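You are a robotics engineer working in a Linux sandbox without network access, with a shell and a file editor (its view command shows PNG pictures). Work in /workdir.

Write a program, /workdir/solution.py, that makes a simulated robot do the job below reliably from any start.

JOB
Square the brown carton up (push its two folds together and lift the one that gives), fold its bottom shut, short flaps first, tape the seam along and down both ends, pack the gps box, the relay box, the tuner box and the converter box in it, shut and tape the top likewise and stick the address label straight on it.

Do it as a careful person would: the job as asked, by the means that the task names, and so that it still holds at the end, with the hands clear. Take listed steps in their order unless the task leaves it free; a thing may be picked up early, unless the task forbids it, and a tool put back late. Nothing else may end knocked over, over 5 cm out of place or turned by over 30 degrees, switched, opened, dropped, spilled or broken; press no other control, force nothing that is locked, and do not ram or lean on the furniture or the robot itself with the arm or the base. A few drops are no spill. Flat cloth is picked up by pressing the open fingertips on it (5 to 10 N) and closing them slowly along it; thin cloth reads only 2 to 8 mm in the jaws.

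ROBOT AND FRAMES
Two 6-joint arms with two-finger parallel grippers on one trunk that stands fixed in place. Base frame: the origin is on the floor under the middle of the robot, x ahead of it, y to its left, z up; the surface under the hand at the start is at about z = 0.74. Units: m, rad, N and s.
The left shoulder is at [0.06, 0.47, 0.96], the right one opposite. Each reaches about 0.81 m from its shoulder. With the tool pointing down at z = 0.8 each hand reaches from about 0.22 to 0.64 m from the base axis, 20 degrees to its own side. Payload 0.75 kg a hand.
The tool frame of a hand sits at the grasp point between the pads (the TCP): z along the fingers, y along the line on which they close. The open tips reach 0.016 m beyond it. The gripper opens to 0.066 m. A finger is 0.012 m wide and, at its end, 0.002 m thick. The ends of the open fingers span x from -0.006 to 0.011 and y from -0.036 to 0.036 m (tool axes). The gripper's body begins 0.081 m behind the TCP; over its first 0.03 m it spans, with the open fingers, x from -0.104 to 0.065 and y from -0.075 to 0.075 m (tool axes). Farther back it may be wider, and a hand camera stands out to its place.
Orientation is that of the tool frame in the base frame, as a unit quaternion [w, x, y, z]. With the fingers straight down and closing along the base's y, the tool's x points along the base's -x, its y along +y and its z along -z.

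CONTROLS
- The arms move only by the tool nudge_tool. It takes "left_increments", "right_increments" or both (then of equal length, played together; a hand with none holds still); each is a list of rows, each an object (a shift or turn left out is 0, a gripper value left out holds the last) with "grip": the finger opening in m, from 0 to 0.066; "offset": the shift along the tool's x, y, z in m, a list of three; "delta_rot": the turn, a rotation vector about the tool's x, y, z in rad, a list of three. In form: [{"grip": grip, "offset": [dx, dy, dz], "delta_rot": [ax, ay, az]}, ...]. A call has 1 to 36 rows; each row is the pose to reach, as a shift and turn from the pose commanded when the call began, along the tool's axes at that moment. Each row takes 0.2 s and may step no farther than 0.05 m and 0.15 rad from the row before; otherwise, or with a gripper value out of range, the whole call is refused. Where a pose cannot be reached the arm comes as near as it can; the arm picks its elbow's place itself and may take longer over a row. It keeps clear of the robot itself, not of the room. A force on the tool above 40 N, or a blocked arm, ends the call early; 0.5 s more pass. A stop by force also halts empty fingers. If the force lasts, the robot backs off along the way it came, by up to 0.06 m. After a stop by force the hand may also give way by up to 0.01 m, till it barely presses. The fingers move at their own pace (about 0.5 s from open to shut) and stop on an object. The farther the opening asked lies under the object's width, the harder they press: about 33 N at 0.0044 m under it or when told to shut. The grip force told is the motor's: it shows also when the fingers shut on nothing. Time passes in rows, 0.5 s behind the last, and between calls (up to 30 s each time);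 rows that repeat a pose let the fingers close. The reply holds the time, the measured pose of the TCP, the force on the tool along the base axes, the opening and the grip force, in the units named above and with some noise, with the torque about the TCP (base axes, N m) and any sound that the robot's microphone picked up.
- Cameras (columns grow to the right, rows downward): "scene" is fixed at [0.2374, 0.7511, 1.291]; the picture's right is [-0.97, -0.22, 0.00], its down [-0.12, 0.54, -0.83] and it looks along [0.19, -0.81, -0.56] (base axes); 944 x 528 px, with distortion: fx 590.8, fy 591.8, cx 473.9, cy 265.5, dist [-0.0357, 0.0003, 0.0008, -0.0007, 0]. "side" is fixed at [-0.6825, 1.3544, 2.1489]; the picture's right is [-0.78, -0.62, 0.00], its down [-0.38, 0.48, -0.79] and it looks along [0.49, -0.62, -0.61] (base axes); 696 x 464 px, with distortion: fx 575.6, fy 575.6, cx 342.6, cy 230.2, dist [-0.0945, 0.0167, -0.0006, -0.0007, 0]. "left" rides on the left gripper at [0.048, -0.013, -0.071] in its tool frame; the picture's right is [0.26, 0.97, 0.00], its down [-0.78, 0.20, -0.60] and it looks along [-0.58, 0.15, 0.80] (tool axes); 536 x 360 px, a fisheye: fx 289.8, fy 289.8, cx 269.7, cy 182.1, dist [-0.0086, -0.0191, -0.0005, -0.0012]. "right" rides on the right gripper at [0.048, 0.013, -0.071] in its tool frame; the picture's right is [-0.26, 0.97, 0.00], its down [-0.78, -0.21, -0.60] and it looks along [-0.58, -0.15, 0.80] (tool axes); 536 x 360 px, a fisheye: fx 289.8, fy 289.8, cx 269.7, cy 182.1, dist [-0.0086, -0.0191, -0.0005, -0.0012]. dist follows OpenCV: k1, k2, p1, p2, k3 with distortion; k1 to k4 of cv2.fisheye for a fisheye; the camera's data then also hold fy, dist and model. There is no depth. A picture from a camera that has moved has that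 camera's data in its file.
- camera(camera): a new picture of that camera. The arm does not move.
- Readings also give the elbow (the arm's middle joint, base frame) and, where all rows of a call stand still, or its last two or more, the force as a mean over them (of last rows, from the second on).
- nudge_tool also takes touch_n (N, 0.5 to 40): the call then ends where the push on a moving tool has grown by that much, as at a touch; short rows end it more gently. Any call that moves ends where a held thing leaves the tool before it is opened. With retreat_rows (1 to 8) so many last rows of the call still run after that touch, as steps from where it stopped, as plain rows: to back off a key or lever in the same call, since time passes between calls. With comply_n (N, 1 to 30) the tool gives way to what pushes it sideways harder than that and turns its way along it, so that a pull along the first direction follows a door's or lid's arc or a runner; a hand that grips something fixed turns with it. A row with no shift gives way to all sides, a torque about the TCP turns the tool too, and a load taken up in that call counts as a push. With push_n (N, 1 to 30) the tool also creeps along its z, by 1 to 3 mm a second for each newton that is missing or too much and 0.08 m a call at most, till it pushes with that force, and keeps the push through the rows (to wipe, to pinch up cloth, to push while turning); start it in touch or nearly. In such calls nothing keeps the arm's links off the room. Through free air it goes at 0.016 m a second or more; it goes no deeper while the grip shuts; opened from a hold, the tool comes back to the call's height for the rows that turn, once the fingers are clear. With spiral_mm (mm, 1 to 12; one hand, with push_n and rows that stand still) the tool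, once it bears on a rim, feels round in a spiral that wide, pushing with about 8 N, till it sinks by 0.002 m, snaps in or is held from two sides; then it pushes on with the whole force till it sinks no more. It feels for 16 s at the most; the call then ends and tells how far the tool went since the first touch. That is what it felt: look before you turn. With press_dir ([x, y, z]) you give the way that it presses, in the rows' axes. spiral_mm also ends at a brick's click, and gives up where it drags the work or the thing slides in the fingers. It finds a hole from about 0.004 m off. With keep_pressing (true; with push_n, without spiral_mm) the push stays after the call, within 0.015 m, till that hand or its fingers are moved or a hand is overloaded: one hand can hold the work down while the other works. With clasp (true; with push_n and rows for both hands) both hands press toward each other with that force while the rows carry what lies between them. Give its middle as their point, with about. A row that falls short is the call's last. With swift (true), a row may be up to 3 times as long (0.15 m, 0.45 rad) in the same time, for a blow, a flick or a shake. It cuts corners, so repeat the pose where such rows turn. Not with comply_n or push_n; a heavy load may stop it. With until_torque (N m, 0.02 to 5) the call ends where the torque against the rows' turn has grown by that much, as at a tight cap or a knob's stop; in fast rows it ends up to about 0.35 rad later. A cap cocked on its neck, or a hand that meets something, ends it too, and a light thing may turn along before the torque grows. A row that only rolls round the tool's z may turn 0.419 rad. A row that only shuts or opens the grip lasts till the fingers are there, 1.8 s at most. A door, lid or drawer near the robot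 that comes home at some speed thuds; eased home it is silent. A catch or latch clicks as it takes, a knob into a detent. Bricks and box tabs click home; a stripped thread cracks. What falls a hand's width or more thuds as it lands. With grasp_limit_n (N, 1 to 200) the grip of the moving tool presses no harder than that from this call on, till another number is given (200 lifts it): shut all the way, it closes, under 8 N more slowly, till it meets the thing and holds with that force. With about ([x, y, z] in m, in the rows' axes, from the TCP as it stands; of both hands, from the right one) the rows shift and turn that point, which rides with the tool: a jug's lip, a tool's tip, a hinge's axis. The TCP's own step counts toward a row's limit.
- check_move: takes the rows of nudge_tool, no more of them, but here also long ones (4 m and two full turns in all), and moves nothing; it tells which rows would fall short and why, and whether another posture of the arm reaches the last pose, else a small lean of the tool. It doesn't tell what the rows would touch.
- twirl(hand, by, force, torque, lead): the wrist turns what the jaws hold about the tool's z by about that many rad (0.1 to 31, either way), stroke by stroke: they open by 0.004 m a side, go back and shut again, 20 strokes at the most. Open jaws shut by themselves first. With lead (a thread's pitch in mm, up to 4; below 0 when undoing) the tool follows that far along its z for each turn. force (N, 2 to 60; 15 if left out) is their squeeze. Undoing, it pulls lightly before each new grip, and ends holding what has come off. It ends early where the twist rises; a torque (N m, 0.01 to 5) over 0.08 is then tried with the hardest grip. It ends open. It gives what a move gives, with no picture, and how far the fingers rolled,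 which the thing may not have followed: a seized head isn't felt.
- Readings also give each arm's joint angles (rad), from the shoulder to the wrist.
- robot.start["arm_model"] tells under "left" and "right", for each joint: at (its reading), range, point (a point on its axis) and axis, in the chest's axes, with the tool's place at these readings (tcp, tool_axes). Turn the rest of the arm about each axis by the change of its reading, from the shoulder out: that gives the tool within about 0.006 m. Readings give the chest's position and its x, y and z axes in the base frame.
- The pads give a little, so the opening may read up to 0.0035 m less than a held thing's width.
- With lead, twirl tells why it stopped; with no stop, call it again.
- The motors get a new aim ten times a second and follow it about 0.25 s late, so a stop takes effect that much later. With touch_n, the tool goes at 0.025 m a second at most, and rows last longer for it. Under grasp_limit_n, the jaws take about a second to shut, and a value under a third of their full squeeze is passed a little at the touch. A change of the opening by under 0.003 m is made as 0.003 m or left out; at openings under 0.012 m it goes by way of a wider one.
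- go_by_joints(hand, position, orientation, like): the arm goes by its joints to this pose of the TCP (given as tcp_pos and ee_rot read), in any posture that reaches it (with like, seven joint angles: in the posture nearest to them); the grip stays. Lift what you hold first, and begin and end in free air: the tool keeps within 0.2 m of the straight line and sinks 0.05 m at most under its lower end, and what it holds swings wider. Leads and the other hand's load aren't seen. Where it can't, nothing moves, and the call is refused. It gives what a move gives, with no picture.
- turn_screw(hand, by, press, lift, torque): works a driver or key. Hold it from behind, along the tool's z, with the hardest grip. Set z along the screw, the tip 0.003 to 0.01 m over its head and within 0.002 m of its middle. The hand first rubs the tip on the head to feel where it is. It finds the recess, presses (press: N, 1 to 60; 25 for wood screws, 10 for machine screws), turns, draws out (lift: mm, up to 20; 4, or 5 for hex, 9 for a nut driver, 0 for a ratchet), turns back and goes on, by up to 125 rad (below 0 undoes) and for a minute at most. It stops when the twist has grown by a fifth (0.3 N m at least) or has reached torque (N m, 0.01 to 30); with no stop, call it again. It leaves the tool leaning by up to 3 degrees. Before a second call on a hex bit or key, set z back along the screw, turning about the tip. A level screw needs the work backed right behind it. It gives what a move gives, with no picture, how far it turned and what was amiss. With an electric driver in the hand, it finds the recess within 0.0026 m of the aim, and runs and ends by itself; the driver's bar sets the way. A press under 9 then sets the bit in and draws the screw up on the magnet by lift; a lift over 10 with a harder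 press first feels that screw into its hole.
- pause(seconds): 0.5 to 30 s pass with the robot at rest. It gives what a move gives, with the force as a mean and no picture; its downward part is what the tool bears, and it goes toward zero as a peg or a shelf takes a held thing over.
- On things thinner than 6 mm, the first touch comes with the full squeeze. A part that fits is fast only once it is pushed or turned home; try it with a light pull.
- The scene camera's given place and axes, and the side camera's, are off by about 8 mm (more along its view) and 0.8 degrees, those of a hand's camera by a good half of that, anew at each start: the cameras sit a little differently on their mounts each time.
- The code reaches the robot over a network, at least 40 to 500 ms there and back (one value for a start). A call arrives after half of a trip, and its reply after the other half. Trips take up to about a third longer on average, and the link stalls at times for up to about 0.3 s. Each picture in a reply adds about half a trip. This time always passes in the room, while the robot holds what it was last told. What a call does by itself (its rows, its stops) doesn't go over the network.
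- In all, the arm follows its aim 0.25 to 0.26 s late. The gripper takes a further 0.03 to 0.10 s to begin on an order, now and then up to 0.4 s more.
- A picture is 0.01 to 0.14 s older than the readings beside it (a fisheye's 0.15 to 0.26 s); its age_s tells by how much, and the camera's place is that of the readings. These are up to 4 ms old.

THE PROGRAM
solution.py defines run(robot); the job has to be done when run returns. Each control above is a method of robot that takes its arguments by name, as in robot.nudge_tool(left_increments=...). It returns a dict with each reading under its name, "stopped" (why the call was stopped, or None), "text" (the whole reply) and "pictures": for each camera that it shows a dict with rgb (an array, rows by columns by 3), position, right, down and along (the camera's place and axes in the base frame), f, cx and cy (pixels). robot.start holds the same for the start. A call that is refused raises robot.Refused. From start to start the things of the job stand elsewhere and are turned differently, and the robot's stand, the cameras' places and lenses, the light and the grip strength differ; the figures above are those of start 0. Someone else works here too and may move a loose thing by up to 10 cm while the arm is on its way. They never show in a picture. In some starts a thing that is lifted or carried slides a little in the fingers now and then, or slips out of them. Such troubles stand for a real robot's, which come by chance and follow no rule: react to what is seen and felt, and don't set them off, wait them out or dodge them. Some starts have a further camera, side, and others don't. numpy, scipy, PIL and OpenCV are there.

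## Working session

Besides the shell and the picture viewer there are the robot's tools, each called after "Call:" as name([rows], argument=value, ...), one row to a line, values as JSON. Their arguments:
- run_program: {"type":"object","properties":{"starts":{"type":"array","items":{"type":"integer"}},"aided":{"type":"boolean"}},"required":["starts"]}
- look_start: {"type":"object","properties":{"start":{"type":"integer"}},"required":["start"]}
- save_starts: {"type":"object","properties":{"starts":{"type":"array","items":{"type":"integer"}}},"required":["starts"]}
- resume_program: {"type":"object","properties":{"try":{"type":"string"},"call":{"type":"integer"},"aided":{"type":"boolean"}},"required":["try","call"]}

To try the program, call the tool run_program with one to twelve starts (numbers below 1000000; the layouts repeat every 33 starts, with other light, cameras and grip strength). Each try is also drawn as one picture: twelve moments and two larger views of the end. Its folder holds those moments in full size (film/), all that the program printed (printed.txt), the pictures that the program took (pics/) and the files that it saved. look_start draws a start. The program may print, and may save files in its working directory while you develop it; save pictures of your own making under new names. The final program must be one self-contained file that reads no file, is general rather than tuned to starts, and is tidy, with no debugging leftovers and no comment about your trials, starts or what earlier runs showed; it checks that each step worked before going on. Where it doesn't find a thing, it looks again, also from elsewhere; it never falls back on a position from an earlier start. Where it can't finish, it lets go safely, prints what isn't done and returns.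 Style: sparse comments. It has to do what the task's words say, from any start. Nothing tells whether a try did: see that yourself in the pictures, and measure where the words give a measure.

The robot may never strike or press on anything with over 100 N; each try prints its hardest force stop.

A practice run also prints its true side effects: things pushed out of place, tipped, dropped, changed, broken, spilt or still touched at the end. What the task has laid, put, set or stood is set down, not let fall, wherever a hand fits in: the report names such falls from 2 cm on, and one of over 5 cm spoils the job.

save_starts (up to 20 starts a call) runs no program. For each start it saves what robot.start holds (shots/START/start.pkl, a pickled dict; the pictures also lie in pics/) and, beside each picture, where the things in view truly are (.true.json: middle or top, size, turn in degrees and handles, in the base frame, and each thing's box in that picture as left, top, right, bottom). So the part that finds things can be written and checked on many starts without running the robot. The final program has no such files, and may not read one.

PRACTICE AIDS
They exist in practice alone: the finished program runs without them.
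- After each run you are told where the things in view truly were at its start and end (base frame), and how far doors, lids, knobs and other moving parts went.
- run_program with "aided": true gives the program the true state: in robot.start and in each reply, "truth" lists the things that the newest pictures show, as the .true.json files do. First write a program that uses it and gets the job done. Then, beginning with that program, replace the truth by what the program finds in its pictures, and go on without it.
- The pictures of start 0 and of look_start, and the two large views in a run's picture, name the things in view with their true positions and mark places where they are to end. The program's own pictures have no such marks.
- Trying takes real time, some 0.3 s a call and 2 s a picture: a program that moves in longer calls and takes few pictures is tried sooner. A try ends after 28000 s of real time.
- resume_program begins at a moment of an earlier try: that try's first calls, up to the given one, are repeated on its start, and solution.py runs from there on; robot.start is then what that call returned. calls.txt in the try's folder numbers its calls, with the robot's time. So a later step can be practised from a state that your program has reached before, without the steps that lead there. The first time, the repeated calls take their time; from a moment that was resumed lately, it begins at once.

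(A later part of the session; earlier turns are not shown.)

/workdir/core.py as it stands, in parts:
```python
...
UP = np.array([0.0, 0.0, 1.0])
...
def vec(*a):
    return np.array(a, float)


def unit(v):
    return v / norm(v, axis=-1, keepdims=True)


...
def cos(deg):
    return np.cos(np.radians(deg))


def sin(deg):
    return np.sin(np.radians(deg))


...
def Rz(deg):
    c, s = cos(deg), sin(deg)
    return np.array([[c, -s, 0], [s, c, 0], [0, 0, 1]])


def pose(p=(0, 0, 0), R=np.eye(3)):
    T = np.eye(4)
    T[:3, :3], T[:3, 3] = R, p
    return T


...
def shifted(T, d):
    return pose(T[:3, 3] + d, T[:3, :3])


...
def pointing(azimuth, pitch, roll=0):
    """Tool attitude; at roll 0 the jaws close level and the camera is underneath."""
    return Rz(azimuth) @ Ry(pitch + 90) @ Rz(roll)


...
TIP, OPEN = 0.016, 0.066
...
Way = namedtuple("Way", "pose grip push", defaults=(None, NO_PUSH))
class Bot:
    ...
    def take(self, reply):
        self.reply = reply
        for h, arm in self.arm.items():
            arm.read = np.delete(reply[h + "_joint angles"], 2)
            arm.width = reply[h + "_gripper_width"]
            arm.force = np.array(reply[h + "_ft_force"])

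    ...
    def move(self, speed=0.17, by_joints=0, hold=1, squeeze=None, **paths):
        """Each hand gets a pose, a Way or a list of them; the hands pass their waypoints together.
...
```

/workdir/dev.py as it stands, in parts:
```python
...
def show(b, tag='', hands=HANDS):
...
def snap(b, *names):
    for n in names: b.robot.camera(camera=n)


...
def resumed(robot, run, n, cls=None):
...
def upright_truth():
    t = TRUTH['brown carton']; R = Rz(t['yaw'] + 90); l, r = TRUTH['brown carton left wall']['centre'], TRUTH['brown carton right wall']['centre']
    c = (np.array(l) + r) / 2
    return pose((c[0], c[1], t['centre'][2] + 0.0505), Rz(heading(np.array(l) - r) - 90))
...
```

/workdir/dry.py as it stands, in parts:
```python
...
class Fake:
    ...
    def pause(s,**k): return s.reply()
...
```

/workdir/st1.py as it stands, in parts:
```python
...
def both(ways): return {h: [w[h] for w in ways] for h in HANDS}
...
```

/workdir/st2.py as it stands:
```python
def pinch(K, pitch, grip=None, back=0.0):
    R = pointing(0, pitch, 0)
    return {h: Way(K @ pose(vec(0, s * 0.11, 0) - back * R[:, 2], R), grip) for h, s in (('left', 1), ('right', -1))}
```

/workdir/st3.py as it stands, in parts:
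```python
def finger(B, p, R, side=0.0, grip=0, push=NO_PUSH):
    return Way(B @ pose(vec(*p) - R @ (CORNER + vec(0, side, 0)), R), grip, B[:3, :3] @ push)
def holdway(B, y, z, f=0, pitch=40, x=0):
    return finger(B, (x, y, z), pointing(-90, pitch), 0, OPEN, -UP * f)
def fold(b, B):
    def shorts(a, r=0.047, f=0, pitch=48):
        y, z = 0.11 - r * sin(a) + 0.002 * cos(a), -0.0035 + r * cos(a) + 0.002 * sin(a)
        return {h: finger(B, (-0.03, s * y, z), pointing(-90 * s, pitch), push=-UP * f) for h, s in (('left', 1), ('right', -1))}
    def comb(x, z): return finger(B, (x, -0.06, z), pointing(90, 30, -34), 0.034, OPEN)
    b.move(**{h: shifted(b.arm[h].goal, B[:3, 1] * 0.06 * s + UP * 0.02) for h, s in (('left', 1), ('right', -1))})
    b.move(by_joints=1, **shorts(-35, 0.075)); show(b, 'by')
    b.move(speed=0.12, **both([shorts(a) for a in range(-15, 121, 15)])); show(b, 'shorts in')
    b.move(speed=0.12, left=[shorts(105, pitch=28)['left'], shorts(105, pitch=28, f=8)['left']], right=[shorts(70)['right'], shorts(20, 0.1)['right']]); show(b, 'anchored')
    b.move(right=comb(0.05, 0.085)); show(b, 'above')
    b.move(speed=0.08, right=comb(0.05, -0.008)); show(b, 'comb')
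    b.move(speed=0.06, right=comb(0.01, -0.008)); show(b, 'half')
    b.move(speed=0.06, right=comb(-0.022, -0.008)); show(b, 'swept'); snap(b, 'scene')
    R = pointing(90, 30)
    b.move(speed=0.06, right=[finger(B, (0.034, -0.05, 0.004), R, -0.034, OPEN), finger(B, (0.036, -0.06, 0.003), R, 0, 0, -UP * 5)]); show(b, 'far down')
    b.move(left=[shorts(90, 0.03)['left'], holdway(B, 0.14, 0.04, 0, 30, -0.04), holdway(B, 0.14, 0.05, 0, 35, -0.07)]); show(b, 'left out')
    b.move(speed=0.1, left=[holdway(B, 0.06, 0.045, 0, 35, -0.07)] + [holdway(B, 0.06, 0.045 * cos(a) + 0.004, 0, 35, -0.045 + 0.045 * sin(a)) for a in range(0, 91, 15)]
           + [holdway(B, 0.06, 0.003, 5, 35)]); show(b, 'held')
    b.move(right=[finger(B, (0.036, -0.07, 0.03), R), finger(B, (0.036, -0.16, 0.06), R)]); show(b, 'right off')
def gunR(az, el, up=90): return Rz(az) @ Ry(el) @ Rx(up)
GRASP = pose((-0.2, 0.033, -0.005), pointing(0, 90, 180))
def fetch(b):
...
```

Call:
resume_program(try="049_start34", call=48, aided=true)

```text
start 34: the program ran to its end; ended at 108 s after 11 calls; force stops 0; side effects: pc carton front bottom is still touched; pc carton back bottom is still touched; picture: runs/054_start34/film.png
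truly, at the start (base frame, m): brown carton middle [0.462, 0.041, 0.742], turned -86.0 degrees; gps box middle [0.508, 0.296, 0.76], turned 106.0 degrees; brown carton inside top [0.418, 0.038, 0.818], turned -86.0 degrees; relay box middle [0.475, 0.381, 0.757], turned 106.0 degrees; tuner box middle [0.39, 0.26, 0.756], turned 106.0 degrees; converter box middle [0.358, 0.347, 0.762], turned 106.0 degrees; address label middle [0.334, -0.519, 0.815], turned -104.0 degrees; brown carton back bottom flap middle [0.385, -0.115, 0.751], turned to 0.0 degrees (shut 90.0, open 0.0); brown carton front bottom flap middle [0.373, 0.034, 0.742], turned to 0.0 degrees (shut 90.0, open 0.0); brown carton left bottom flap middle [0.375, 0.07, 0.748], turned to 0.0 degrees (shut 90.0, open 0.0); brown carton right bottom flap middle [0.392, -0.15, 0.744], turned to -0.0 degrees (shut 90.0, open 0.0); black order tray middle [0.43, 0.321, 0.747], turned 106.0 degrees; brown carton back wall middle [0.474, -0.108, 0.751], turned to 178.0 degrees (shut 90.0, open 0.0); brown carton left wall middle [0.459, 0.076, 0.748], turned to 2.0 degrees (shut 90.0, open 0.0); brown carton left top flap middle [0.544, 0.083, 0.748], turned to 0.0 degrees (shut 90.0, open 0.0); brown carton back top flap middle [0.562, -0.101, 0.751], turned to 0.0 degrees (shut 90.0, open 0.0)
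truly, at the end (base frame, m): brown carton middle [0.344, -0.026, 0.867], turned -74.0 degrees; gps box middle [0.508, 0.296, 0.76], turned 106.0 degrees; brown carton inside top [0.418, -0.004, 0.911], turned -74.0 degrees; relay box middle [0.475, 0.381, 0.757], turned 106.0 degrees; tuner box middle [0.39, 0.26, 0.756], turned 106.0 degrees; converter box middle [0.358, 0.347, 0.762], turned 106.0 degrees; address label middle [0.334, -0.519, 0.815], turned -104.0 degrees; brown carton back bottom flap middle [0.489, 0.017, 0.955], turned to 4.6 degrees (shut 90.0, open 0.0); brown carton front bottom flap middle [0.349, -0.025, 0.955], turned to 7.5 degrees (shut 90.0, open 0.0); brown carton left bottom flap middle [0.396, 0.068, 0.926], turned to 69.9 degrees (shut 90.0, open 0.0); brown carton back wall middle [0.491, 0.017, 0.867], turned to 90.1 degrees (shut 90.0, open 0.0); brown carton right bottom flap middle [0.439, -0.077, 0.927], turned to 69.7 degrees (shut 90.0, open 0.0); brown carton left wall middle [0.386, 0.103, 0.866], turned to 89.9 degrees (shut 90.0, open 0.0); brown carton right wall middle [0.45, -0.112, 0.867], turned to 89.9 degrees (shut 90.0, open 0.0); brown carton back top flap middle [0.491, 0.017, 0.778], turned to 1.1 degrees (shut 90.0, open 0.0); brown carton front top flap middle [0.344, -0.027, 0.778], turned to -0.8 degrees (shut 90.0, open 0.0)
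truly, parts that move: brown carton back bottom flap turns from 90 (shut) to 0 (open) degrees: 0 at the start, 0 to 8.1 on the way, 4.6 at the end; brown carton front bottom flap turns from 90 (shut) to 0 (open) degrees: 0 at the start, 0 to 8.3 on the way, 7.5 at the end; brown carton left bottom flap turns from 90 (shut) to 0 (open) degrees: 0 at the start, 0 to 129.6 on the way, 69.9 at the end; brown carton right bottom flap turns from 90 (shut) to 0 (open) degrees: -0 at the start, -0 to 129.2 on the way, 69.7 at the end; brown carton back wall turns from 90 (shut) to 0 (open) degrees: 178 at the start, 90.1 to 178 on the way, 90.1 at the end; brown carton left wall turns from 90 (shut) to 0 (open) degrees: 2 at the start, 2 to 89.9 on the way, 89.9 at the end; brown carton left top flap turns from 90 (shut) to 0 (open) degrees: 0 at the start, 0 to 0 on the way, 0 at the end; brown carton back top flap turns from 90 (shut) to 0 (open) degrees: 0 at the start, 0 to 1.5 on the way, 1.1 at the end
beside [51 t99] l-1,0,3 F4,-2,0 r2,1,3 F-1,-1,0 | ftf=2 lbf=70 lw=89 rbf=70 rw=89 [0.332, -0.038, 0.866] y-79.0 t90
a0 [52 t100] l0,2,6 F10,-5,-1 r0,-1,0 F-4,-3,-1 | kbf=2 fbf=2 lbf=70 lw=88 rbf=70 rw=88 [0.331, -0.037, 0.866] y-78.0 t90
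a8 [53 t101] l-4,-1,8 F10,-2,-1 r0,-1,0 F-6,-5,1 | kbf=7 fbf=7 lbf=70 lw=90 rbf=70 rw=90 [0.332, -0.037, 0.866] y-79.0 t90
a15 [54 t102] l-11,-7,7 F14,-1,0 r5,-3,-1 F-11,-7,3 | kbf=8 fbf=8 lbf=70 lw=90 rbf=70 rw=90 [0.334, -0.035, 0.866] y-78.0 t90
a20 [55 t104] l-18,-12,6 F18,-1,2 r8,-5,-1 F-13,-8,4 | kbf=8 fbf=8 lbf=70 lw=90 rbf=70 rw=90 [0.336, -0.034, 0.867] y-77.0 t90
a30 [56 t105] l-31,-22,1 F25,2,7 r12,-7,-4 F-21,-15,12 | kbf=8 fbf=8 lbf=70 lw=90 rbf=70 rw=90 [0.341, -0.031, 0.867] y-75.0 t90
EXTRA {'stopped in row 3 (left hand)': 'the arm was blocked; the commanded pose is now the measured one'}
['365,run', '509,run', '261,move', '243,play'] <run_path>.Failed: stopped in row 3 (left hand): the arm was blocked; the commanded pose is now the measured one
```

```bash
cd /workdir; cat > e7.py <<'EOF'
@safe
def run(robot):
    b = resumed(robot, '049', 47)
    B = pose((0.41, -0.027, 0.9165), Rz(10))
    def shorts(a, r=0.042, f=0, pitch=50):
        y, z = 0.11 - r * sin(a) + 0.002 * cos(a), -0.0035 + r * cos(a) + 0.002 * sin(a)
        return {h: finger(B, (0, s * y, z), pointing(-90 * s, pitch), push=vec(0, -s * cos(a), -sin(a)) * f) for h, s in (('left', 1), ('right', -1))}
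    for T in (8, 30):
        b.take(b.robot.pause(seconds=T)); show(b, 'held %d' % T)
        b.move(**both([shorts(100), shorts(60)])); show(b, 'off')
        b.move(**both([shorts(100), shorts(135, f=4)]))
    b.move(**both([shorts(140, 0.03, 6, 60)])); show(b, 'deeper')
    b.move(**both([shorts(155, 0.025, 9, 70)])); show(b, 'deeper')
    b.take(b.robot.pause(seconds=3))
    b.move(**both([shorts(120, 0.03), shorts(60)])); show(b, 'off')
EOF
./mk st1.py st2.py st3.py e7.py
```

```text
(no output)
```

Call:
resume_program(try="049_start34", call=47, aided=true)

```text
start 34: the program ran to its end; ended at 145 s after 10 calls; force stops 0; side effects: none; picture: runs/055_start34/film.png
truly, at the start (base frame, m): brown carton middle [0.462, 0.041, 0.742], turned -86.0 degrees; gps box middle [0.508, 0.296, 0.76], turned 106.0 degrees; brown carton inside top [0.418, 0.038, 0.818], turned -86.0 degrees; relay box middle [0.475, 0.381, 0.757], turned 106.0 degrees; tuner box middle [0.39, 0.26, 0.756], turned 106.0 degrees; converter box middle [0.358, 0.347, 0.762], turned 106.0 degrees; address label middle [0.334, -0.519, 0.815], turned -104.0 degrees; brown carton back bottom flap middle [0.385, -0.115, 0.751], turned to 0.0 degrees (shut 90.0, open 0.0); brown carton front bottom flap middle [0.373, 0.034, 0.742], turned to 0.0 degrees (shut 90.0, open 0.0); brown carton left bottom flap middle [0.375, 0.07, 0.748], turned to 0.0 degrees (shut 90.0, open 0.0); brown carton right bottom flap middle [0.392, -0.15, 0.744], turned to -0.0 degrees (shut 90.0, open 0.0); black order tray middle [0.43, 0.321, 0.747], turned 106.0 degrees; brown carton back wall middle [0.474, -0.108, 0.751], turned to 178.0 degrees (shut 90.0, open 0.0); brown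 carton left wall middle [0.459, 0.076, 0.748], turned to 2.0 degrees (shut 90.0, open 0.0); brown carton left top flap middle [0.544, 0.083, 0.748], turned to 0.0 degrees (shut 90.0, open 0.0); brown carton back top flap middle [0.562, -0.101, 0.751], turned to 0.0 degrees (shut 90.0, open 0.0)
truly, at the end (base frame, m): brown carton middle [0.332, -0.034, 0.866], turned -80.0 degrees; gps box middle [0.508, 0.296, 0.76], turned 106.0 degrees; brown carton inside top [0.407, -0.021, 0.911], turned -80.0 degrees; relay box middle [0.475, 0.381, 0.757], turned 106.0 degrees; tuner box middle [0.39, 0.26, 0.756], turned 106.0 degrees; converter box middle [0.358, 0.347, 0.762], turned 106.0 degrees; address label middle [0.334, -0.519, 0.815], turned -104.0 degrees; brown carton left bottom flap middle [0.394, 0.048, 0.909], turned to 96.2 degrees (shut 90.0, open 0.0); brown carton right bottom flap middle [0.422, -0.097, 0.908], turned to 97.2 degrees (shut 90.0, open 0.0); brown carton right wall middle [0.427, -0.134, 0.866], turned to 87.4 degrees (shut 90.0, open 0.0); brown carton left wall middle [0.389, 0.086, 0.866], turned to 87.4 degrees (shut 90.0, open 0.0); brown carton front bottom flap middle [0.332, -0.034, 0.955], turned to 0.3 degrees (shut 90.0, open 0.0); brown carton back bottom flap middle [0.484, -0.014, 0.955], turned to -0.1 degrees (shut 90.0, open 0.0); brown carton back wall middle [0.484, -0.014, 0.866], turned to 92.6 degrees (shut 90.0, open 0.0); brown carton left top flap middle [0.389, 0.086, 0.782], turned to 0.0 degrees (shut 90.0, open 0.0); brown carton right top flap middle [0.427, -0.134, 0.782], turned to -0.0 degrees (shut 90.0, open 0.0)
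truly, parts that move: brown carton back bottom flap turns from 90 (shut) to 0 (open) degrees: 0 at the start, -0.7 to 0.2 on the way, -0.1 at the end; brown carton front bottom flap turns from 90 (shut) to 0 (open) degrees: 0 at the start, 0 to 0.6 on the way, 0.3 at the end; brown carton left bottom flap turns from 90 (shut) to 0 (open) degrees: 0 at the start, 0 to 148.5 on the way, 96.2 at the end; brown carton right bottom flap turns from 90 (shut) to 0 (open) degrees: -0 at the start, -0 to 149.3 on the way, 97.2 at the end; brown carton back wall turns from 90 (shut) to 0 (open) degrees: 178 at the start, 90.5 to 178 on the way, 92.6 at the end; brown carton left wall turns from 90 (shut) to 0 (open) degrees: 2 at the start, 2 to 89.5 on the way, 87.4 at the end; brown carton left top flap turns from 90 (shut) to 0 (open) degrees: 0 at the start, 0 to 0 on the way, 0 at the end; brown carton back top flap turns from 90 (shut) to 0 (open) degrees: 0 at the start, 0 to 0 on the way, 0 at the end
held 8 [48 t100] l1,3,-2 F1,-5,10 r2,-3,0 F1,4,9 | lbf=130 lw=89 rbf=129 rw=89 [0.331, -0.039, 0.866] y-79.0 t90
off [49 t102] l1,-1,4 F0,-1,-2 r1,1,5 F1,0,-3 | lbf=78 lw=89 rbf=78 rw=89 [0.332, -0.038, 0.866] y-79.0 t90
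held 30 [51 t134] l-1,1,-3 F2,-5,9 r0,-2,-2 F-1,4,10 | lbf=130 lw=89 rbf=129 rw=89 [0.332, -0.038, 0.866] y-79.0 t90
off [52 t135] l1,0,3 F1,-1,-4 r1,0,5 F1,0,-2 | lbf=78 lw=89 rbf=78 rw=89 [0.332, -0.038, 0.866] y-79.0 t90
deeper [54 t138] l1,0,3 F-1,-4,1 r2,-2,4 F-1,5,0 | lbf=140 lw=89 rbf=140 rw=89 [0.331, -0.038, 0.866] y-79.0 t90
deeper [55 t139] l1,1,3 F-1,-8,2 r4,-4,3 F-4,9,4 | lbf=148 lw=86 rbf=149 rw=86 [0.33, -0.033, 0.866] y-79.0 t90
off [57 t145] l-1,-2,4 F0,0,-2 r1,0,5 F0,0,-2 | lbf=96 lw=87 rbf=97 rw=87 [0.332, -0.034, 0.866] y-80.0 t90
```

```bash
cd /workdir
python3 - <<'EOF'
s=open('st3.py').read()
a=s.index("def fold(b, B):"); e=s.index("def gunR")
s=s[:a]+'''def fold_shorts(b, B):
    def shorts(a, r=0.047, f=0):
        y, z = 0.11 - r * sin(a) + 0.002 * cos(a), -0.0035 + r * cos(a) + 0.002 * sin(a)
        pitch = np.interp(a, (60, 100, 150), (30, 40, 70))
        return {h: finger(B, (0, s * y, z), pointing(-90 * s, pitch), push=vec(0, -s * cos(a), -sin(a)) * f) for h, s in (('left', 1), ('right', -1))}
    b.move(**{h: shifted(b.arm[h].goal, B[:3, 1] * 0.06 * s + UP * 0.02) for h, s in (('left', 1), ('right', -1))})
    b.move(by_joints=1, **shorts(-35, 0.075)); show(b, 'by')
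    b.move(speed=0.12, hold=15, **both([shorts(a, np.interp(a, (90, 150), (0.05, 0.025)), np.interp(a, (0, 20, 90, 155), (0, 3, 4, 9))) for a in (*range(-15, 141, 15), 155)])); show(b, 'shorts in')
    b.move(**both([shorts(120, 0.03), shorts(80), shorts(20, 0.11)])); show(b, 'shorts off')
def fold_longs(b, B):
    def longs(a, r=0.062, f=0):
        out = {}
        for h, s in (('left', 1), ('right', -1)):
            p = vec(s * (0.075 - r * sin(a) + 0.005 * cos(a)), s * np.interp(a, (45, 90), (0, 0.04)), r * cos(a) + 0.003 * sin(a))
            out[h] = finger(B, p, pointing(-90 * s - np.interp(a, (45, 90), (22, 0)), np.interp(a, (30, 80), (25, 43))), push=vec(-s * cos(a), 0, -sin(a)) * f)
        return out
    b.move(**both([longs(0, 0.11), longs(-10, 0.1), longs(-12)])); show(b, 'beside')
    b.move(speed=0.08, **both([longs(a, f=f) for a, f in ((0, 1), (15, 3), (30, 4), (45, 4))])); show(b, 'half')
    b.move(speed=0.08, hold=8, **both([longs(a, r, f) for a, r, f in ((60, 0.058, 4), (75, 0.05, 5), (90, 0.042, 8))])); show(b, 'longs in')
    b.move(left=[longs(65, 0.06)['left'], holdway(B, 0.04, 0.075, 0, 43, 0.01), holdway(B, 0.04, 0.06, 0, 43)]); show(b, 'left up')
    b.move(speed=0.08, left=[holdway(B, 0.04, 0.02, 3, 43), holdway(B, 0.04, 0.003, 12, 43)]); show(b, 'held')
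    b.move(right=[shifted(longs(90, 0.042)['right'].pose, UP * 0.03), shifted(longs(90, 0.042)['right'].pose, vec(0, -0.12, 0.07))]); show(b, 'right off')
'''+s[e:]
open('st3.py','w').write(s)
EOF
cat > e7.py <<'EOF'
@safe
def run(robot):
    b = resumed(robot, '047', 44)
    B = upright_truth(); fold_shorts(b, B); B = upright_truth(); fold_longs(b, B); snap(b, 'scene'); fetch(b); snap(b, 'left')
EOF
./mk st1.py st2.py st3.py e7.py; python3 dry.py 047 44 | cut -c1-200 | grep -v "lw=\|roller"
```

```text
(no output)
```

Call:
resume_program(try="047_start34", call=44, aided=true)

```text
start 34: the program ran to its end; ended at 139 s after 22 calls; force stops 0; side effects: pc gun is still touched; pc carton back bottom is still touched; picture: runs/056_start34/film.png
truly, at the start (base frame, m): brown carton middle [0.462, 0.041, 0.742], turned -86.0 degrees; gps box middle [0.508, 0.296, 0.76], turned 106.0 degrees; brown carton inside top [0.418, 0.038, 0.818], turned -86.0 degrees; relay box middle [0.475, 0.381, 0.757], turned 106.0 degrees; tuner box middle [0.39, 0.26, 0.756], turned 106.0 degrees; converter box middle [0.358, 0.347, 0.762], turned 106.0 degrees; address label middle [0.334, -0.519, 0.815], turned -104.0 degrees; brown carton back bottom flap middle [0.385, -0.115, 0.751], turned to 0.0 degrees (shut 90.0, open 0.0); brown carton front bottom flap middle [0.373, 0.034, 0.742], turned to 0.0 degrees (shut 90.0, open 0.0); brown carton left bottom flap middle [0.375, 0.07, 0.748], turned to 0.0 degrees (shut 90.0, open 0.0); brown carton right bottom flap middle [0.392, -0.15, 0.744], turned to -0.0 degrees (shut 90.0, open 0.0); black order tray middle [0.43, 0.321, 0.747], turned 106.0 degrees; brown carton back wall middle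 [0.474, -0.108, 0.751], turned to 178.0 degrees (shut 90.0, open 0.0); brown carton left wall middle [0.459, 0.076, 0.748], turned to 2.0 degrees (shut 90.0, open 0.0); brown carton left top flap middle [0.544, 0.083, 0.748], turned to 0.0 degrees (shut 90.0, open 0.0); brown carton back top flap middle [0.562, -0.101, 0.751], turned to 0.0 degrees (shut 90.0, open 0.0)
truly, at the end (base frame, m): brown carton middle [0.25, -0.109, 0.866], turned -52.0 degrees; gps box middle [0.508, 0.296, 0.76], turned 106.0 degrees; brown carton inside top [0.311, -0.062, 0.911], turned -52.0 degrees; relay box middle [0.475, 0.381, 0.757], turned 106.0 degrees; tuner box middle [0.39, 0.26, 0.756], turned 106.0 degrees; converter box middle [0.358, 0.347, 0.762], turned 106.0 degrees; address label middle [0.334, -0.519, 0.815], turned -104.0 degrees; brown carton back wall middle [0.375, -0.02, 0.866], turned to 92.6 degrees (shut 90.0, open 0.0); brown carton back bottom flap middle [0.371, -0.023, 0.955], turned to 7.1 degrees (shut 90.0, open 0.0); red tape gun middle [0.523, -0.397, 0.99], turned 126.0 degrees; brown carton left bottom flap middle [0.266, -0.008, 0.914], turned to 88.8 degrees (shut 90.0, open 0.0); brown carton back top flap middle [0.376, -0.019, 0.778], turned to -1.2 degrees (shut 90.0, open 0.0); brown carton left wall middle [0.244, 0.024, 0.866], turned to 87.4 degrees (shut 90.0, open 0.0); brown carton right bottom flap middle [0.36, -0.122, 0.914], turned to 88.8 degrees (shut 90.0, open 0.0); brown carton front bottom flap middle [0.269, -0.095, 0.947], turned to 38.2 degrees (shut 90.0, open 0.0); brown carton right wall middle [0.382, -0.152, 0.866], turned to 87.4 degrees (shut 90.0, open 0.0)
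truly, parts that move: brown carton back bottom flap turns from 90 (shut) to 0 (open) degrees: 0 at the start, -1.3 to 20.8 on the way, 7.1 at the end; brown carton front bottom flap turns from 90 (shut) to 0 (open) degrees: 0 at the start, -1 to 68.7 on the way, 38.2 at the end; brown carton left bottom flap turns from 90 (shut) to 0 (open) degrees: 0 at the start, 0 to 148.1 on the way, 88.8 at the end; brown carton right bottom flap turns from 90 (shut) to 0 (open) degrees: -0 at the start, -0 to 149.2 on the way, 88.8 at the end; brown carton back wall turns from 90 (shut) to 0 (open) degrees: 178 at the start, 87 to 178 on the way, 92.6 at the end; brown carton left wall turns from 90 (shut) to 0 (open) degrees: 2 at the start, 2 to 93 on the way, 87.4 at the end; brown carton left top flap turns from 90 (shut) to 0 (open) degrees: 0 at the start, 0 to 0 on the way, 0 at the end; brown carton back top flap turns from 90 (shut) to 0 (open) degrees: 0 at the start, -10.3 to 1 on the way, -1.2 at the end
by [46 t89] l0,0,-1 F4,-2,0 r0,0,1 F2,0,1 | lw=90 rw=90 [0.334, -0.04, 0.866] y-80.0 t90
shorts in [47 t96] l4,3,4 F-1,-7,1 r3,-4,2 F-3,9,3 | lbf=148 lw=93 rbf=149 rw=93 [0.332, -0.042, 0.866] y-79.0 t90
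shorts off [48 t100] l0,-1,2 F0,0,-3 r0,0,5 F0,0,-2 | lbf=86 lw=92 rbf=86 rw=92 [0.332, -0.042, 0.866] y-79.0 t90
beside [49 t102] l0,-1,3 F1,0,1 r1,0,1 F0,0,2 | lbf=86 lw=92 rbf=86 rw=92 [0.332, -0.042, 0.866] y-79.0 t90
half [50 t104] l-19,-15,1 F12,-2,4 r10,-6,2 F-9,-2,4 | kbf=21 fbf=44 ftf=4 lbf=86 lw=90 rbf=87 rw=90 [0.325, -0.036, 0.866] y-76.0 t90
longs in [51 t108] l9,11,-14 F4,-11,16 r3,-4,3 F1,4,6 | kbf=18 ktf=-10 fbf=67 lbf=88 lw=92 rbf=89 rw=92 [0.275, -0.062, 0.863] y-71.0 t89
left up [52 t110] l-9,-6,-1 F8,-3,3 r2,-3,3 F-1,0,8 | kbf=13 ktf=-2 fbf=69 lbf=89 lw=87 rbf=88 rw=87 [0.264, -0.079, 0.865] y-60.0 t90
held [53 t113] l-8,-13,18 F3,2,7 r2,-1,4 F-1,0,7 | kbf=13 ktf=-5 fbf=44 lbf=89 lw=87 rbf=89 rw=87 [0.259, -0.094, 0.865] y-56.0 t90
right off [54 t115] l6,-6,23 F0,-1,1 r0,0,1 F4,2,0 | kbf=7 ktf=-2 fbf=38 lbf=89 lw=87 rbf=89 rw=87 [0.25, -0.109, 0.866] y-52.0 t90
jumped [57 t124] l6,-6,25 F-1,0,2 r-2,-1,-2 F-4,0,-1 | kbf=7 fbf=38 lbf=89 lw=87 rbf=89 rw=87 [0.25, -0.109, 0.866] y-52.0 t90
over gun [60 t127] l6,-7,26 F1,0,1 r0,1,1 F1,-1,1 | kbf=7 fbf=38 lbf=89 lw=87 rbf=89 [0.25, -0.109, 0.866] y-52.0 t90
at gun [61 t129] l6,-7,26 F0,0,0 r1,1,0 F-1,0,2 | kbf=7 fbf=38 lbf=89 lw=87 rbf=89 [0.25, -0.109, 0.866] y-52.0 t90
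gripped [62 t131] l5,-7,26 F2,-1,1 r-1,0,0 F-2,0,7 | kbf=7 fbf=38 lbf=89 lw=87 rbf=89 [0.25, -0.109, 0.866] y-52.0 t90
   roller [ 570. -360.  768.] el 10 off [-1.  2.  3.] [-7.  0.  0.] w22.2 [-0.26, -0.11, -0.09]
   roller [ 566. -363.  761.] el 45 off [ 0.  2. -4.] [-6.  2. -0.] w21.9 [-0.22, 0.04, -0.07]
   roller [ 574. -362.  753.] el 54 off [ 0.  1. -1.] [-5.  1.  0.] w21.9 [-0.16, -0.23, 0.02]
gun up [65 t139] l6,-7,28 F1,0,1 r1,0,10 F0,0,-7 | kbf=7 fbf=38 lbf=89 lw=87 rbf=89 rw=87 [0.25, -0.109, 0.866] y-52.0 t90
   roller [ 484. -361.  850.] el 91 off [ 1.  1. -1.] [-7.  1.  0.] w21.9 [0.07, -0.04, 0.15]
```

```bash
cd /workdir; python3 - <<'EOF'
s=open('st3.py').read()
s=s.replace("speed=0.12, hold=15, **both([shorts(a, np.interp","speed=0.12, **both([shorts(a, np.interp").replace("show(b, 'shorts in')\n","show(b, 'shorts in')\n    b.take(b.robot.pause(seconds=12))\n")
s=s.replace("""    b.move(speed=0.08, **both([longs(a, f=f) for a, f in ((0, 1), (15, 3), (30, 4), (45, 4))])); show(b, 'half')
""","""    for a, f in ((0, 1), (15, 4), (30, 5), (45, 5)): b.move(speed=0.08, **longs(a, f=f)); show(b, 'a%d' % a)
""")
open('st3.py','w').write(s)
EOF
cat > e7.py <<'EOF'
@safe
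def run(robot):
    b = resumed(robot, '047', 44)
    B = upright_truth(); fold_shorts(b, B); B = upright_truth(); fold_longs(b, B); snap(b, 'scene')
EOF
./mk st1.py st2.py st3.py e7.py
```

```text
(no output)
```

Call:
resume_program(try="047_start34", call=44, aided=true)

```text
start 34: the program ran to its end; ended at 128 s after 15 calls; force stops 0; side effects: pc carton back is still touched; pc carton back bottom is still touched; picture: runs/057_start34/film.png
truly, at the start (base frame, m): brown carton middle [0.462, 0.041, 0.742], turned -86.0 degrees; gps box middle [0.508, 0.296, 0.76], turned 106.0 degrees; brown carton inside top [0.418, 0.038, 0.818], turned -86.0 degrees; relay box middle [0.475, 0.381, 0.757], turned 106.0 degrees; tuner box middle [0.39, 0.26, 0.756], turned 106.0 degrees; converter box middle [0.358, 0.347, 0.762], turned 106.0 degrees; address label middle [0.334, -0.519, 0.815], turned -104.0 degrees; brown carton back bottom flap middle [0.385, -0.115, 0.751], turned to 0.0 degrees (shut 90.0, open 0.0); brown carton front bottom flap middle [0.373, 0.034, 0.742], turned to 0.0 degrees (shut 90.0, open 0.0); brown carton left bottom flap middle [0.375, 0.07, 0.748], turned to 0.0 degrees (shut 90.0, open 0.0); brown carton right bottom flap middle [0.392, -0.15, 0.744], turned to -0.0 degrees (shut 90.0, open 0.0); black order tray middle [0.43, 0.321, 0.747], turned 106.0 degrees; brown carton back wall middle [0.474, -0.108, 0.751], turned to 178.0 degrees (shut 90.0, open 0.0); brown carton left wall middle [0.459, 0.076, 0.748], turned to 2.0 degrees (shut 90.0, open 0.0); brown carton left top flap middle [0.544, 0.083, 0.748], turned to 0.0 degrees (shut 90.0, open 0.0); brown carton back top flap middle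 [0.562, -0.101, 0.751], turned to 0.0 degrees (shut 90.0, open 0.0)
truly, at the end (base frame, m): brown carton middle [0.255, -0.107, 0.866], turned -52.0 degrees; gps box middle [0.508, 0.296, 0.76], turned 106.0 degrees; brown carton inside top [0.315, -0.06, 0.911], turned -52.0 degrees; relay box middle [0.475, 0.381, 0.757], turned 106.0 degrees; tuner box middle [0.39, 0.26, 0.756], turned 106.0 degrees; converter box middle [0.358, 0.347, 0.762], turned 106.0 degrees; address label middle [0.334, -0.519, 0.815], turned -104.0 degrees; brown carton back wall middle [0.38, -0.017, 0.866], turned to 92.6 degrees (shut 90.0, open 0.0); brown carton back bottom flap middle [0.373, -0.022, 0.955], turned to 11.8 degrees (shut 90.0, open 0.0); brown carton right bottom flap middle [0.364, -0.119, 0.912], turned to 91.8 degrees (shut 90.0, open 0.0); brown carton left bottom flap middle [0.27, -0.005, 0.913], turned to 91.0 degrees (shut 90.0, open 0.0); brown carton back top flap middle [0.38, -0.017, 0.778], turned to -1.5 degrees (shut 90.0, open 0.0); brown carton right wall middle [0.386, -0.15, 0.866], turned to 87.4 degrees (shut 90.0, open 0.0); brown carton left wall middle [0.248, 0.026, 0.866], turned to 87.4 degrees (shut 90.0, open 0.0); brown carton front bottom flap middle [0.278, -0.089, 0.942], turned to 49.3 degrees (shut 90.0, open 0.0); brown carton left top flap middle [0.248, 0.026, 0.782], turned to 0.0 degrees (shut 90.0, open 0.0)
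truly, parts that move: brown carton back bottom flap turns from 90 (shut) to 0 (open) degrees: 0 at the start, -0.5 to 32.8 on the way, 11.8 at the end; brown carton front bottom flap turns from 90 (shut) to 0 (open) degrees: 0 at the start, -0.6 to 90.1 on the way, 49.3 at the end; brown carton left bottom flap turns from 90 (shut) to 0 (open) degrees: 0 at the start, 0 to 150.4 on the way, 91 at the end; brown carton right bottom flap turns from 90 (shut) to 0 (open) degrees: -0 at the start, -0 to 150.3 on the way, 91.8 at the end; brown carton back wall turns from 90 (shut) to 0 (open) degrees: 178 at the start, 87.6 to 178 on the way, 92.6 at the end; brown carton left wall turns from 90 (shut) to 0 (open) degrees: 2 at the start, 2 to 92.4 on the way, 87.4 at the end; brown carton left top flap turns from 90 (shut) to 0 (open) degrees: 0 at the start, 0 to 0 on the way, 0 at the end; brown carton back top flap turns from 90 (shut) to 0 (open) degrees: 0 at the start, -6.3 to 0.9 on the way, -1.5 at the end
by [46 t89] l0,0,-1 F4,-2,0 r0,0,1 F2,0,1 | lw=90 rw=90 [0.334, -0.04, 0.866] y-80.0 t90
shorts in [47 t94] l2,0,4 F-1,-8,1 r3,-3,3 F-5,8,0 | lbf=150 lw=90 rbf=150 rw=90 [0.331, -0.037, 0.866] y-80.0 t90
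shorts off [49 t110] l1,0,2 F0,0,-3 r0,0,6 F0,1,-3 | lbf=91 lw=90 rbf=91 rw=90 [0.332, -0.037, 0.866] y-80.0 t90
beside [50 t112] l0,-2,-1 F1,-1,1 r1,0,1 F1,0,1 | lbf=91 lw=90 rbf=91 rw=90 [0.332, -0.037, 0.866] y-80.0 t90
a0 [51 t113] l2,0,13 F8,-4,0 r0,0,0 F-4,-2,0 | kbf=2 fbf=2 lbf=91 lw=87 rbf=91 rw=87 [0.331, -0.036, 0.866] y-78.0 t90
a15 [52 t115] l-5,-5,12 F11,-5,-1 r4,-2,0 F-7,-3,2 | kbf=10 fbf=12 lbf=91 lw=87 rbf=91 rw=87 [0.33, -0.034, 0.866] y-78.0 t90
a30 [53 t116] l-13,-11,7 F12,-1,2 r5,-3,0 F-8,-3,2 | kbf=14 fbf=29 ftf=3 lbf=91 lw=88 rbf=91 rw=88 [0.326, -0.033, 0.866] y-77.0 t90
a45 [54 t117] l-15,-12,2 F11,0,5 r7,-4,3 F-8,-3,3 | kbf=26 fbf=47 ftf=5 lbf=91 lw=88 rbf=91 rw=88 [0.324, -0.034, 0.866] y-77.0 t90
longs in [55 t120] l4,3,-6 F3,-5,13 r3,-3,6 F0,3,3 | kbf=33 ktf=-4 fbf=90 lbf=91 lw=92 rbf=91 rw=92 [0.29, -0.049, 0.866] y-73.0 t90
left up [56 t123] l-8,-5,-2 F5,-4,3 r3,-2,7 F-2,0,4 | kbf=22 ktf=-2 fbf=80 lbf=91 lw=87 rbf=91 rw=87 [0.272, -0.072, 0.866] y-61.0 t90
held [57 t126] l-11,-14,15 F4,2,7 r1,1,7 F-2,-2,7 | kbf=19 ktf=-6 fbf=71 lbf=91 lw=87 rbf=92 rw=87 [0.259, -0.087, 0.866] y-58.0 t90
right off [58 t128] l5,-6,23 F0,-1,2 r-1,2,1 F5,2,-1 | kbf=12 fbf=49 lbf=91 lw=87 rbf=92 rw=87 [0.255, -0.107, 0.866] y-52.0 t90
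```

```bash
cd /workdir; python3 - <<'EOF'
s=open('core.py').read()
s+='''
    def bear(self, hand, push, reach=0.02):
        """Press on what the hand touches, following it by up to `reach` where it gives way."""
        arm, way, gone = self.arm[hand], unit(push), 0.0
        for _ in range(4):
            step = min(-arm.lag @ way, reach - gone)
            if abs(step) < 0.001 and np.allclose(arm.push, push):
                break
            gone += step
            self.move(speed=0.05, **{hand: Way(shifted(arm.goal, way * step), push=push)})
'''
open('core.py','w').write(s)
s=open('st3.py').read()
a=s.index("def fold_longs(b, B):"); e=s.index("def gunR")
s=s[:a]+'''def fold_longs(b, B):
    def near(a, r=0.064, f=0):
        p = vec(-0.075 + r * sin(a) - 0.005 * cos(a), np.interp(a, (45, 90), (0, -0.035)), r * cos(a) + 0.002 * sin(a))
        return finger(B, p, pointing(90 - np.interp(a, (45, 90), (22, 5)), np.interp(a, (30, 80), (25, 43))), push=vec(cos(a), 0, -sin(a)) * f)
    def far(a, r=0.05, f=0, y=0.0):
        p = vec(0.075 - r * sin(a) + 0.002 * cos(a), y, r * cos(a) + 0.002 * sin(a))
        return finger(B, p, pointing(-90, 44), 0.033, OPEN, vec(-cos(a), 0, -sin(a)) * f)
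    b.move(left=[far(0, 0.11), far(-12, 0.1), far(-20)], right=[near(0, 0.11), near(-10, 0.1), near(-12)]); show(b, 'beside')
    b.move(speed=0.08, left=[far(0, f=1), far(8, f=5), far(12, f=6), far(12, f=6)], right=[near(a, f=f) for a, f in ((0, 1), (15, 5), (30, 6), (45, 6))]); show(b, 'half')
    b.move(speed=0.08, left=[far(12, f=5), far(10, f=4), far(8, f=2)], right=[near(a, r, f) for a, r, f in ((60, 0.058, 7), (75, 0.05, 8), (90, 0.043, 12))]); show(b, 'near in')
    b.bear('right', -UP * 16); show(b, 'anchor')
    b.move(speed=0.08, left=[far(5, 0.062, 1, 0.02)] + [far(a, 0.062, 7, 0.02) for a in (20, 35, 50)]); show(b, 'far half')
    b.move(speed=0.08, left=[far(a, r, f, y) for a, r, f, y in ((65, 0.055, 8, 0.025), (80, 0.047, 9, 0.035), (90, 0.042, 12, 0.04))]); show(b, 'far in')
    b.bear('left', -UP * 18); show(b, 'held')
    b.move(right=[shifted(near(90, 0.043).pose, UP * 0.03), shifted(near(90, 0.043).pose, vec(0, -0.12, 0.07))]); show(b, 'right off')
'''+s[e:]
open('st3.py','w').write(s)
EOF
cat > e7.py <<'EOF'
@safe
def run(robot):
    b = resumed(robot, '057', 49)
    B = upright_truth(); fold_longs(b, B); snap(b, 'scene')
EOF
./mk st1.py st2.py st3.py e7.py; python3 dry.py 057 49 | cut -c1-200 | grep -v "lw=\|roller"
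```

```text
(no output)
```

Call:
resume_program(try="057_start34", call=49, aided=true)

```text
start 34: the program ran to its end; ended at 128 s after 10 calls; force stops 0; side effects: pc carton back bottom is still touched; picture: runs/058_start34/film.png
truly, at the start (base frame, m): brown carton middle [0.462, 0.041, 0.742], turned -86.0 degrees; gps box middle [0.508, 0.296, 0.76], turned 106.0 degrees; brown carton inside top [0.418, 0.038, 0.818], turned -86.0 degrees; relay box middle [0.475, 0.381, 0.757], turned 106.0 degrees; tuner box middle [0.39, 0.26, 0.756], turned 106.0 degrees; converter box middle [0.358, 0.347, 0.762], turned 106.0 degrees; address label middle [0.334, -0.519, 0.815], turned -104.0 degrees; brown carton back bottom flap middle [0.385, -0.115, 0.751], turned to 0.0 degrees (shut 90.0, open 0.0); brown carton front bottom flap middle [0.373, 0.034, 0.742], turned to 0.0 degrees (shut 90.0, open 0.0); brown carton left bottom flap middle [0.375, 0.07, 0.748], turned to 0.0 degrees (shut 90.0, open 0.0); brown carton right bottom flap middle [0.392, -0.15, 0.744], turned to -0.0 degrees (shut 90.0, open 0.0); black order tray middle [0.43, 0.321, 0.747], turned 106.0 degrees; brown carton back wall middle [0.474, -0.108, 0.751], turned to 178.0 degrees (shut 90.0, open 0.0); brown carton left wall middle [0.459, 0.076, 0.748], turned to 2.0 degrees (shut 90.0, open 0.0); brown carton left top flap middle [0.544, 0.083, 0.748], turned to 0.0 degrees (shut 90.0, open 0.0); brown carton back top flap middle [0.562, -0.101, 0.751], turned to 0.0 degrees (shut 90.0, open 0.0)
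truly, at the end (base frame, m): brown carton middle [0.295, -0.045, 0.864], turned -76.0 degrees; gps box middle [0.508, 0.296, 0.76], turned 106.0 degrees; brown carton inside top [0.368, -0.026, 0.91], turned -76.0 degrees; relay box middle [0.475, 0.381, 0.757], turned 106.0 degrees; tuner box middle [0.39, 0.26, 0.756], turned 106.0 degrees; converter box middle [0.358, 0.347, 0.762], turned 106.0 degrees; address label middle [0.334, -0.519, 0.815], turned -104.0 degrees; brown carton back bottom flap middle [0.439, -0.009, 0.955], turned to 5.1 degrees (shut 90.0, open 0.0); brown carton left bottom flap middle [0.35, 0.045, 0.911], turned to 91.2 degrees (shut 90.0, open 0.0); brown carton back wall middle [0.444, -0.008, 0.867], turned to 90.5 degrees (shut 90.0, open 0.0); brown carton front bottom flap middle [0.323, -0.037, 0.938], turned to 52.9 degrees (shut 90.0, open 0.0); brown carton left wall middle [0.342, 0.082, 0.865], turned to 89.5 degrees (shut 90.0, open 0.0); brown carton right bottom flap middle [0.387, -0.098, 0.912], turned to 91.1 degrees (shut 90.0, open 0.0); brown carton right wall middle [0.397, -0.135, 0.866], turned to 89.5 degrees (shut 90.0, open 0.0); brown carton back top flap middle [0.448, -0.007, 0.778], turned to -4.1 degrees (shut 90.0, open 0.0); brown carton left top flap middle [0.343, 0.082, 0.78], turned to 0.2 degrees (shut 90.0, open 0.0)
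truly, parts that move: brown carton back bottom flap turns from 90 (shut) to 0 (open) degrees: 0 at the start, -0.5 to 8.5 on the way, 5.1 at the end; brown carton front bottom flap turns from 90 (shut) to 0 (open) degrees: 0 at the start, -0.6 to 90.5 on the way, 52.9 at the end; brown carton left bottom flap turns from 90 (shut) to 0 (open) degrees: 0 at the start, 0 to 150.4 on the way, 91.2 at the end; brown carton right bottom flap turns from 90 (shut) to 0 (open) degrees: -0 at the start, -0 to 150.3 on the way, 91.1 at the end; brown carton back wall turns from 90 (shut) to 0 (open) degrees: 178 at the start, 90.1 to 178 on the way, 90.5 at the end; brown carton left wall turns from 90 (shut) to 0 (open) degrees: 2 at the start, 2 to 89.9 on the way, 89.5 at the end; brown carton left top flap turns from 90 (shut) to 0 (open) degrees: 0 at the start, 0 to 0.2 on the way, 0.2 at the end; brown carton back top flap turns from 90 (shut) to 0 (open) degrees: 0 at the start, -4.1 to 0.9 on the way, -4.1 at the end
beside [50 t112] l-1,-2,2 F1,-1,2 r1,-1,0 F0,0,2 | lbf=91 lw=90 rbf=91 rw=90 [0.332, -0.037, 0.866] y-80.0 t90
half [51 t115] l0,-2,11 F11,-4,1 r4,-2,4 F-6,-3,3 | kbf=8 fbf=49 ftf=4 lbf=91 lw=88 rbf=91 rw=88 [0.326, -0.035, 0.866] y-78.0 t90
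near in [52 t117] l6,3,1 F-4,5,-1 r1,-1,2 F-3,-2,14 | kbf=2 fbf=90 ftf=7 lbf=91 lw=87 rbf=91 rw=87 [0.319, -0.038, 0.866] y-77.0 t90
anchor [53 t118] l6,3,1 F-3,4,-2 r1,-1,0 F0,-1,19 | kbf=2 fbf=90 ftf=7 lbf=91 lw=87 rbf=91 rw=87 [0.318, -0.038, 0.866] y-77.0 t90
far half [54 t120] l-7,-6,3 F12,-4,5 r3,-2,2 F-3,-1,19 | kbf=6 fbf=90 ftf=19 lbf=92 lw=87 rbf=91 rw=88 [0.299, -0.043, 0.862] y-76.0 t89
far in [55 t122] l-4,4,-16 F6,-7,28 r3,-2,2 F0,0,18 | kbf=5 fbf=90 ftf=19 lbf=94 lw=88 rbf=91 rw=88 [0.296, -0.045, 0.862] y-75.0 t89
held [57 t125] l-1,-1,0 F6,-7,16 r2,-1,5 F0,1,16 | kbf=3 fbf=90 ftf=19 lbf=94 lw=88 rbf=92 rw=88 [0.293, -0.045, 0.862] y-75.0 t89
right off [58 t128] l-3,-3,0 F3,-2,18 r-1,0,2 F6,2,0 | kbf=5 ktf=-4 fbf=53 lbf=91 lw=90 rbf=91 rw=90 [0.295, -0.045, 0.864] y-76.0 t89
```

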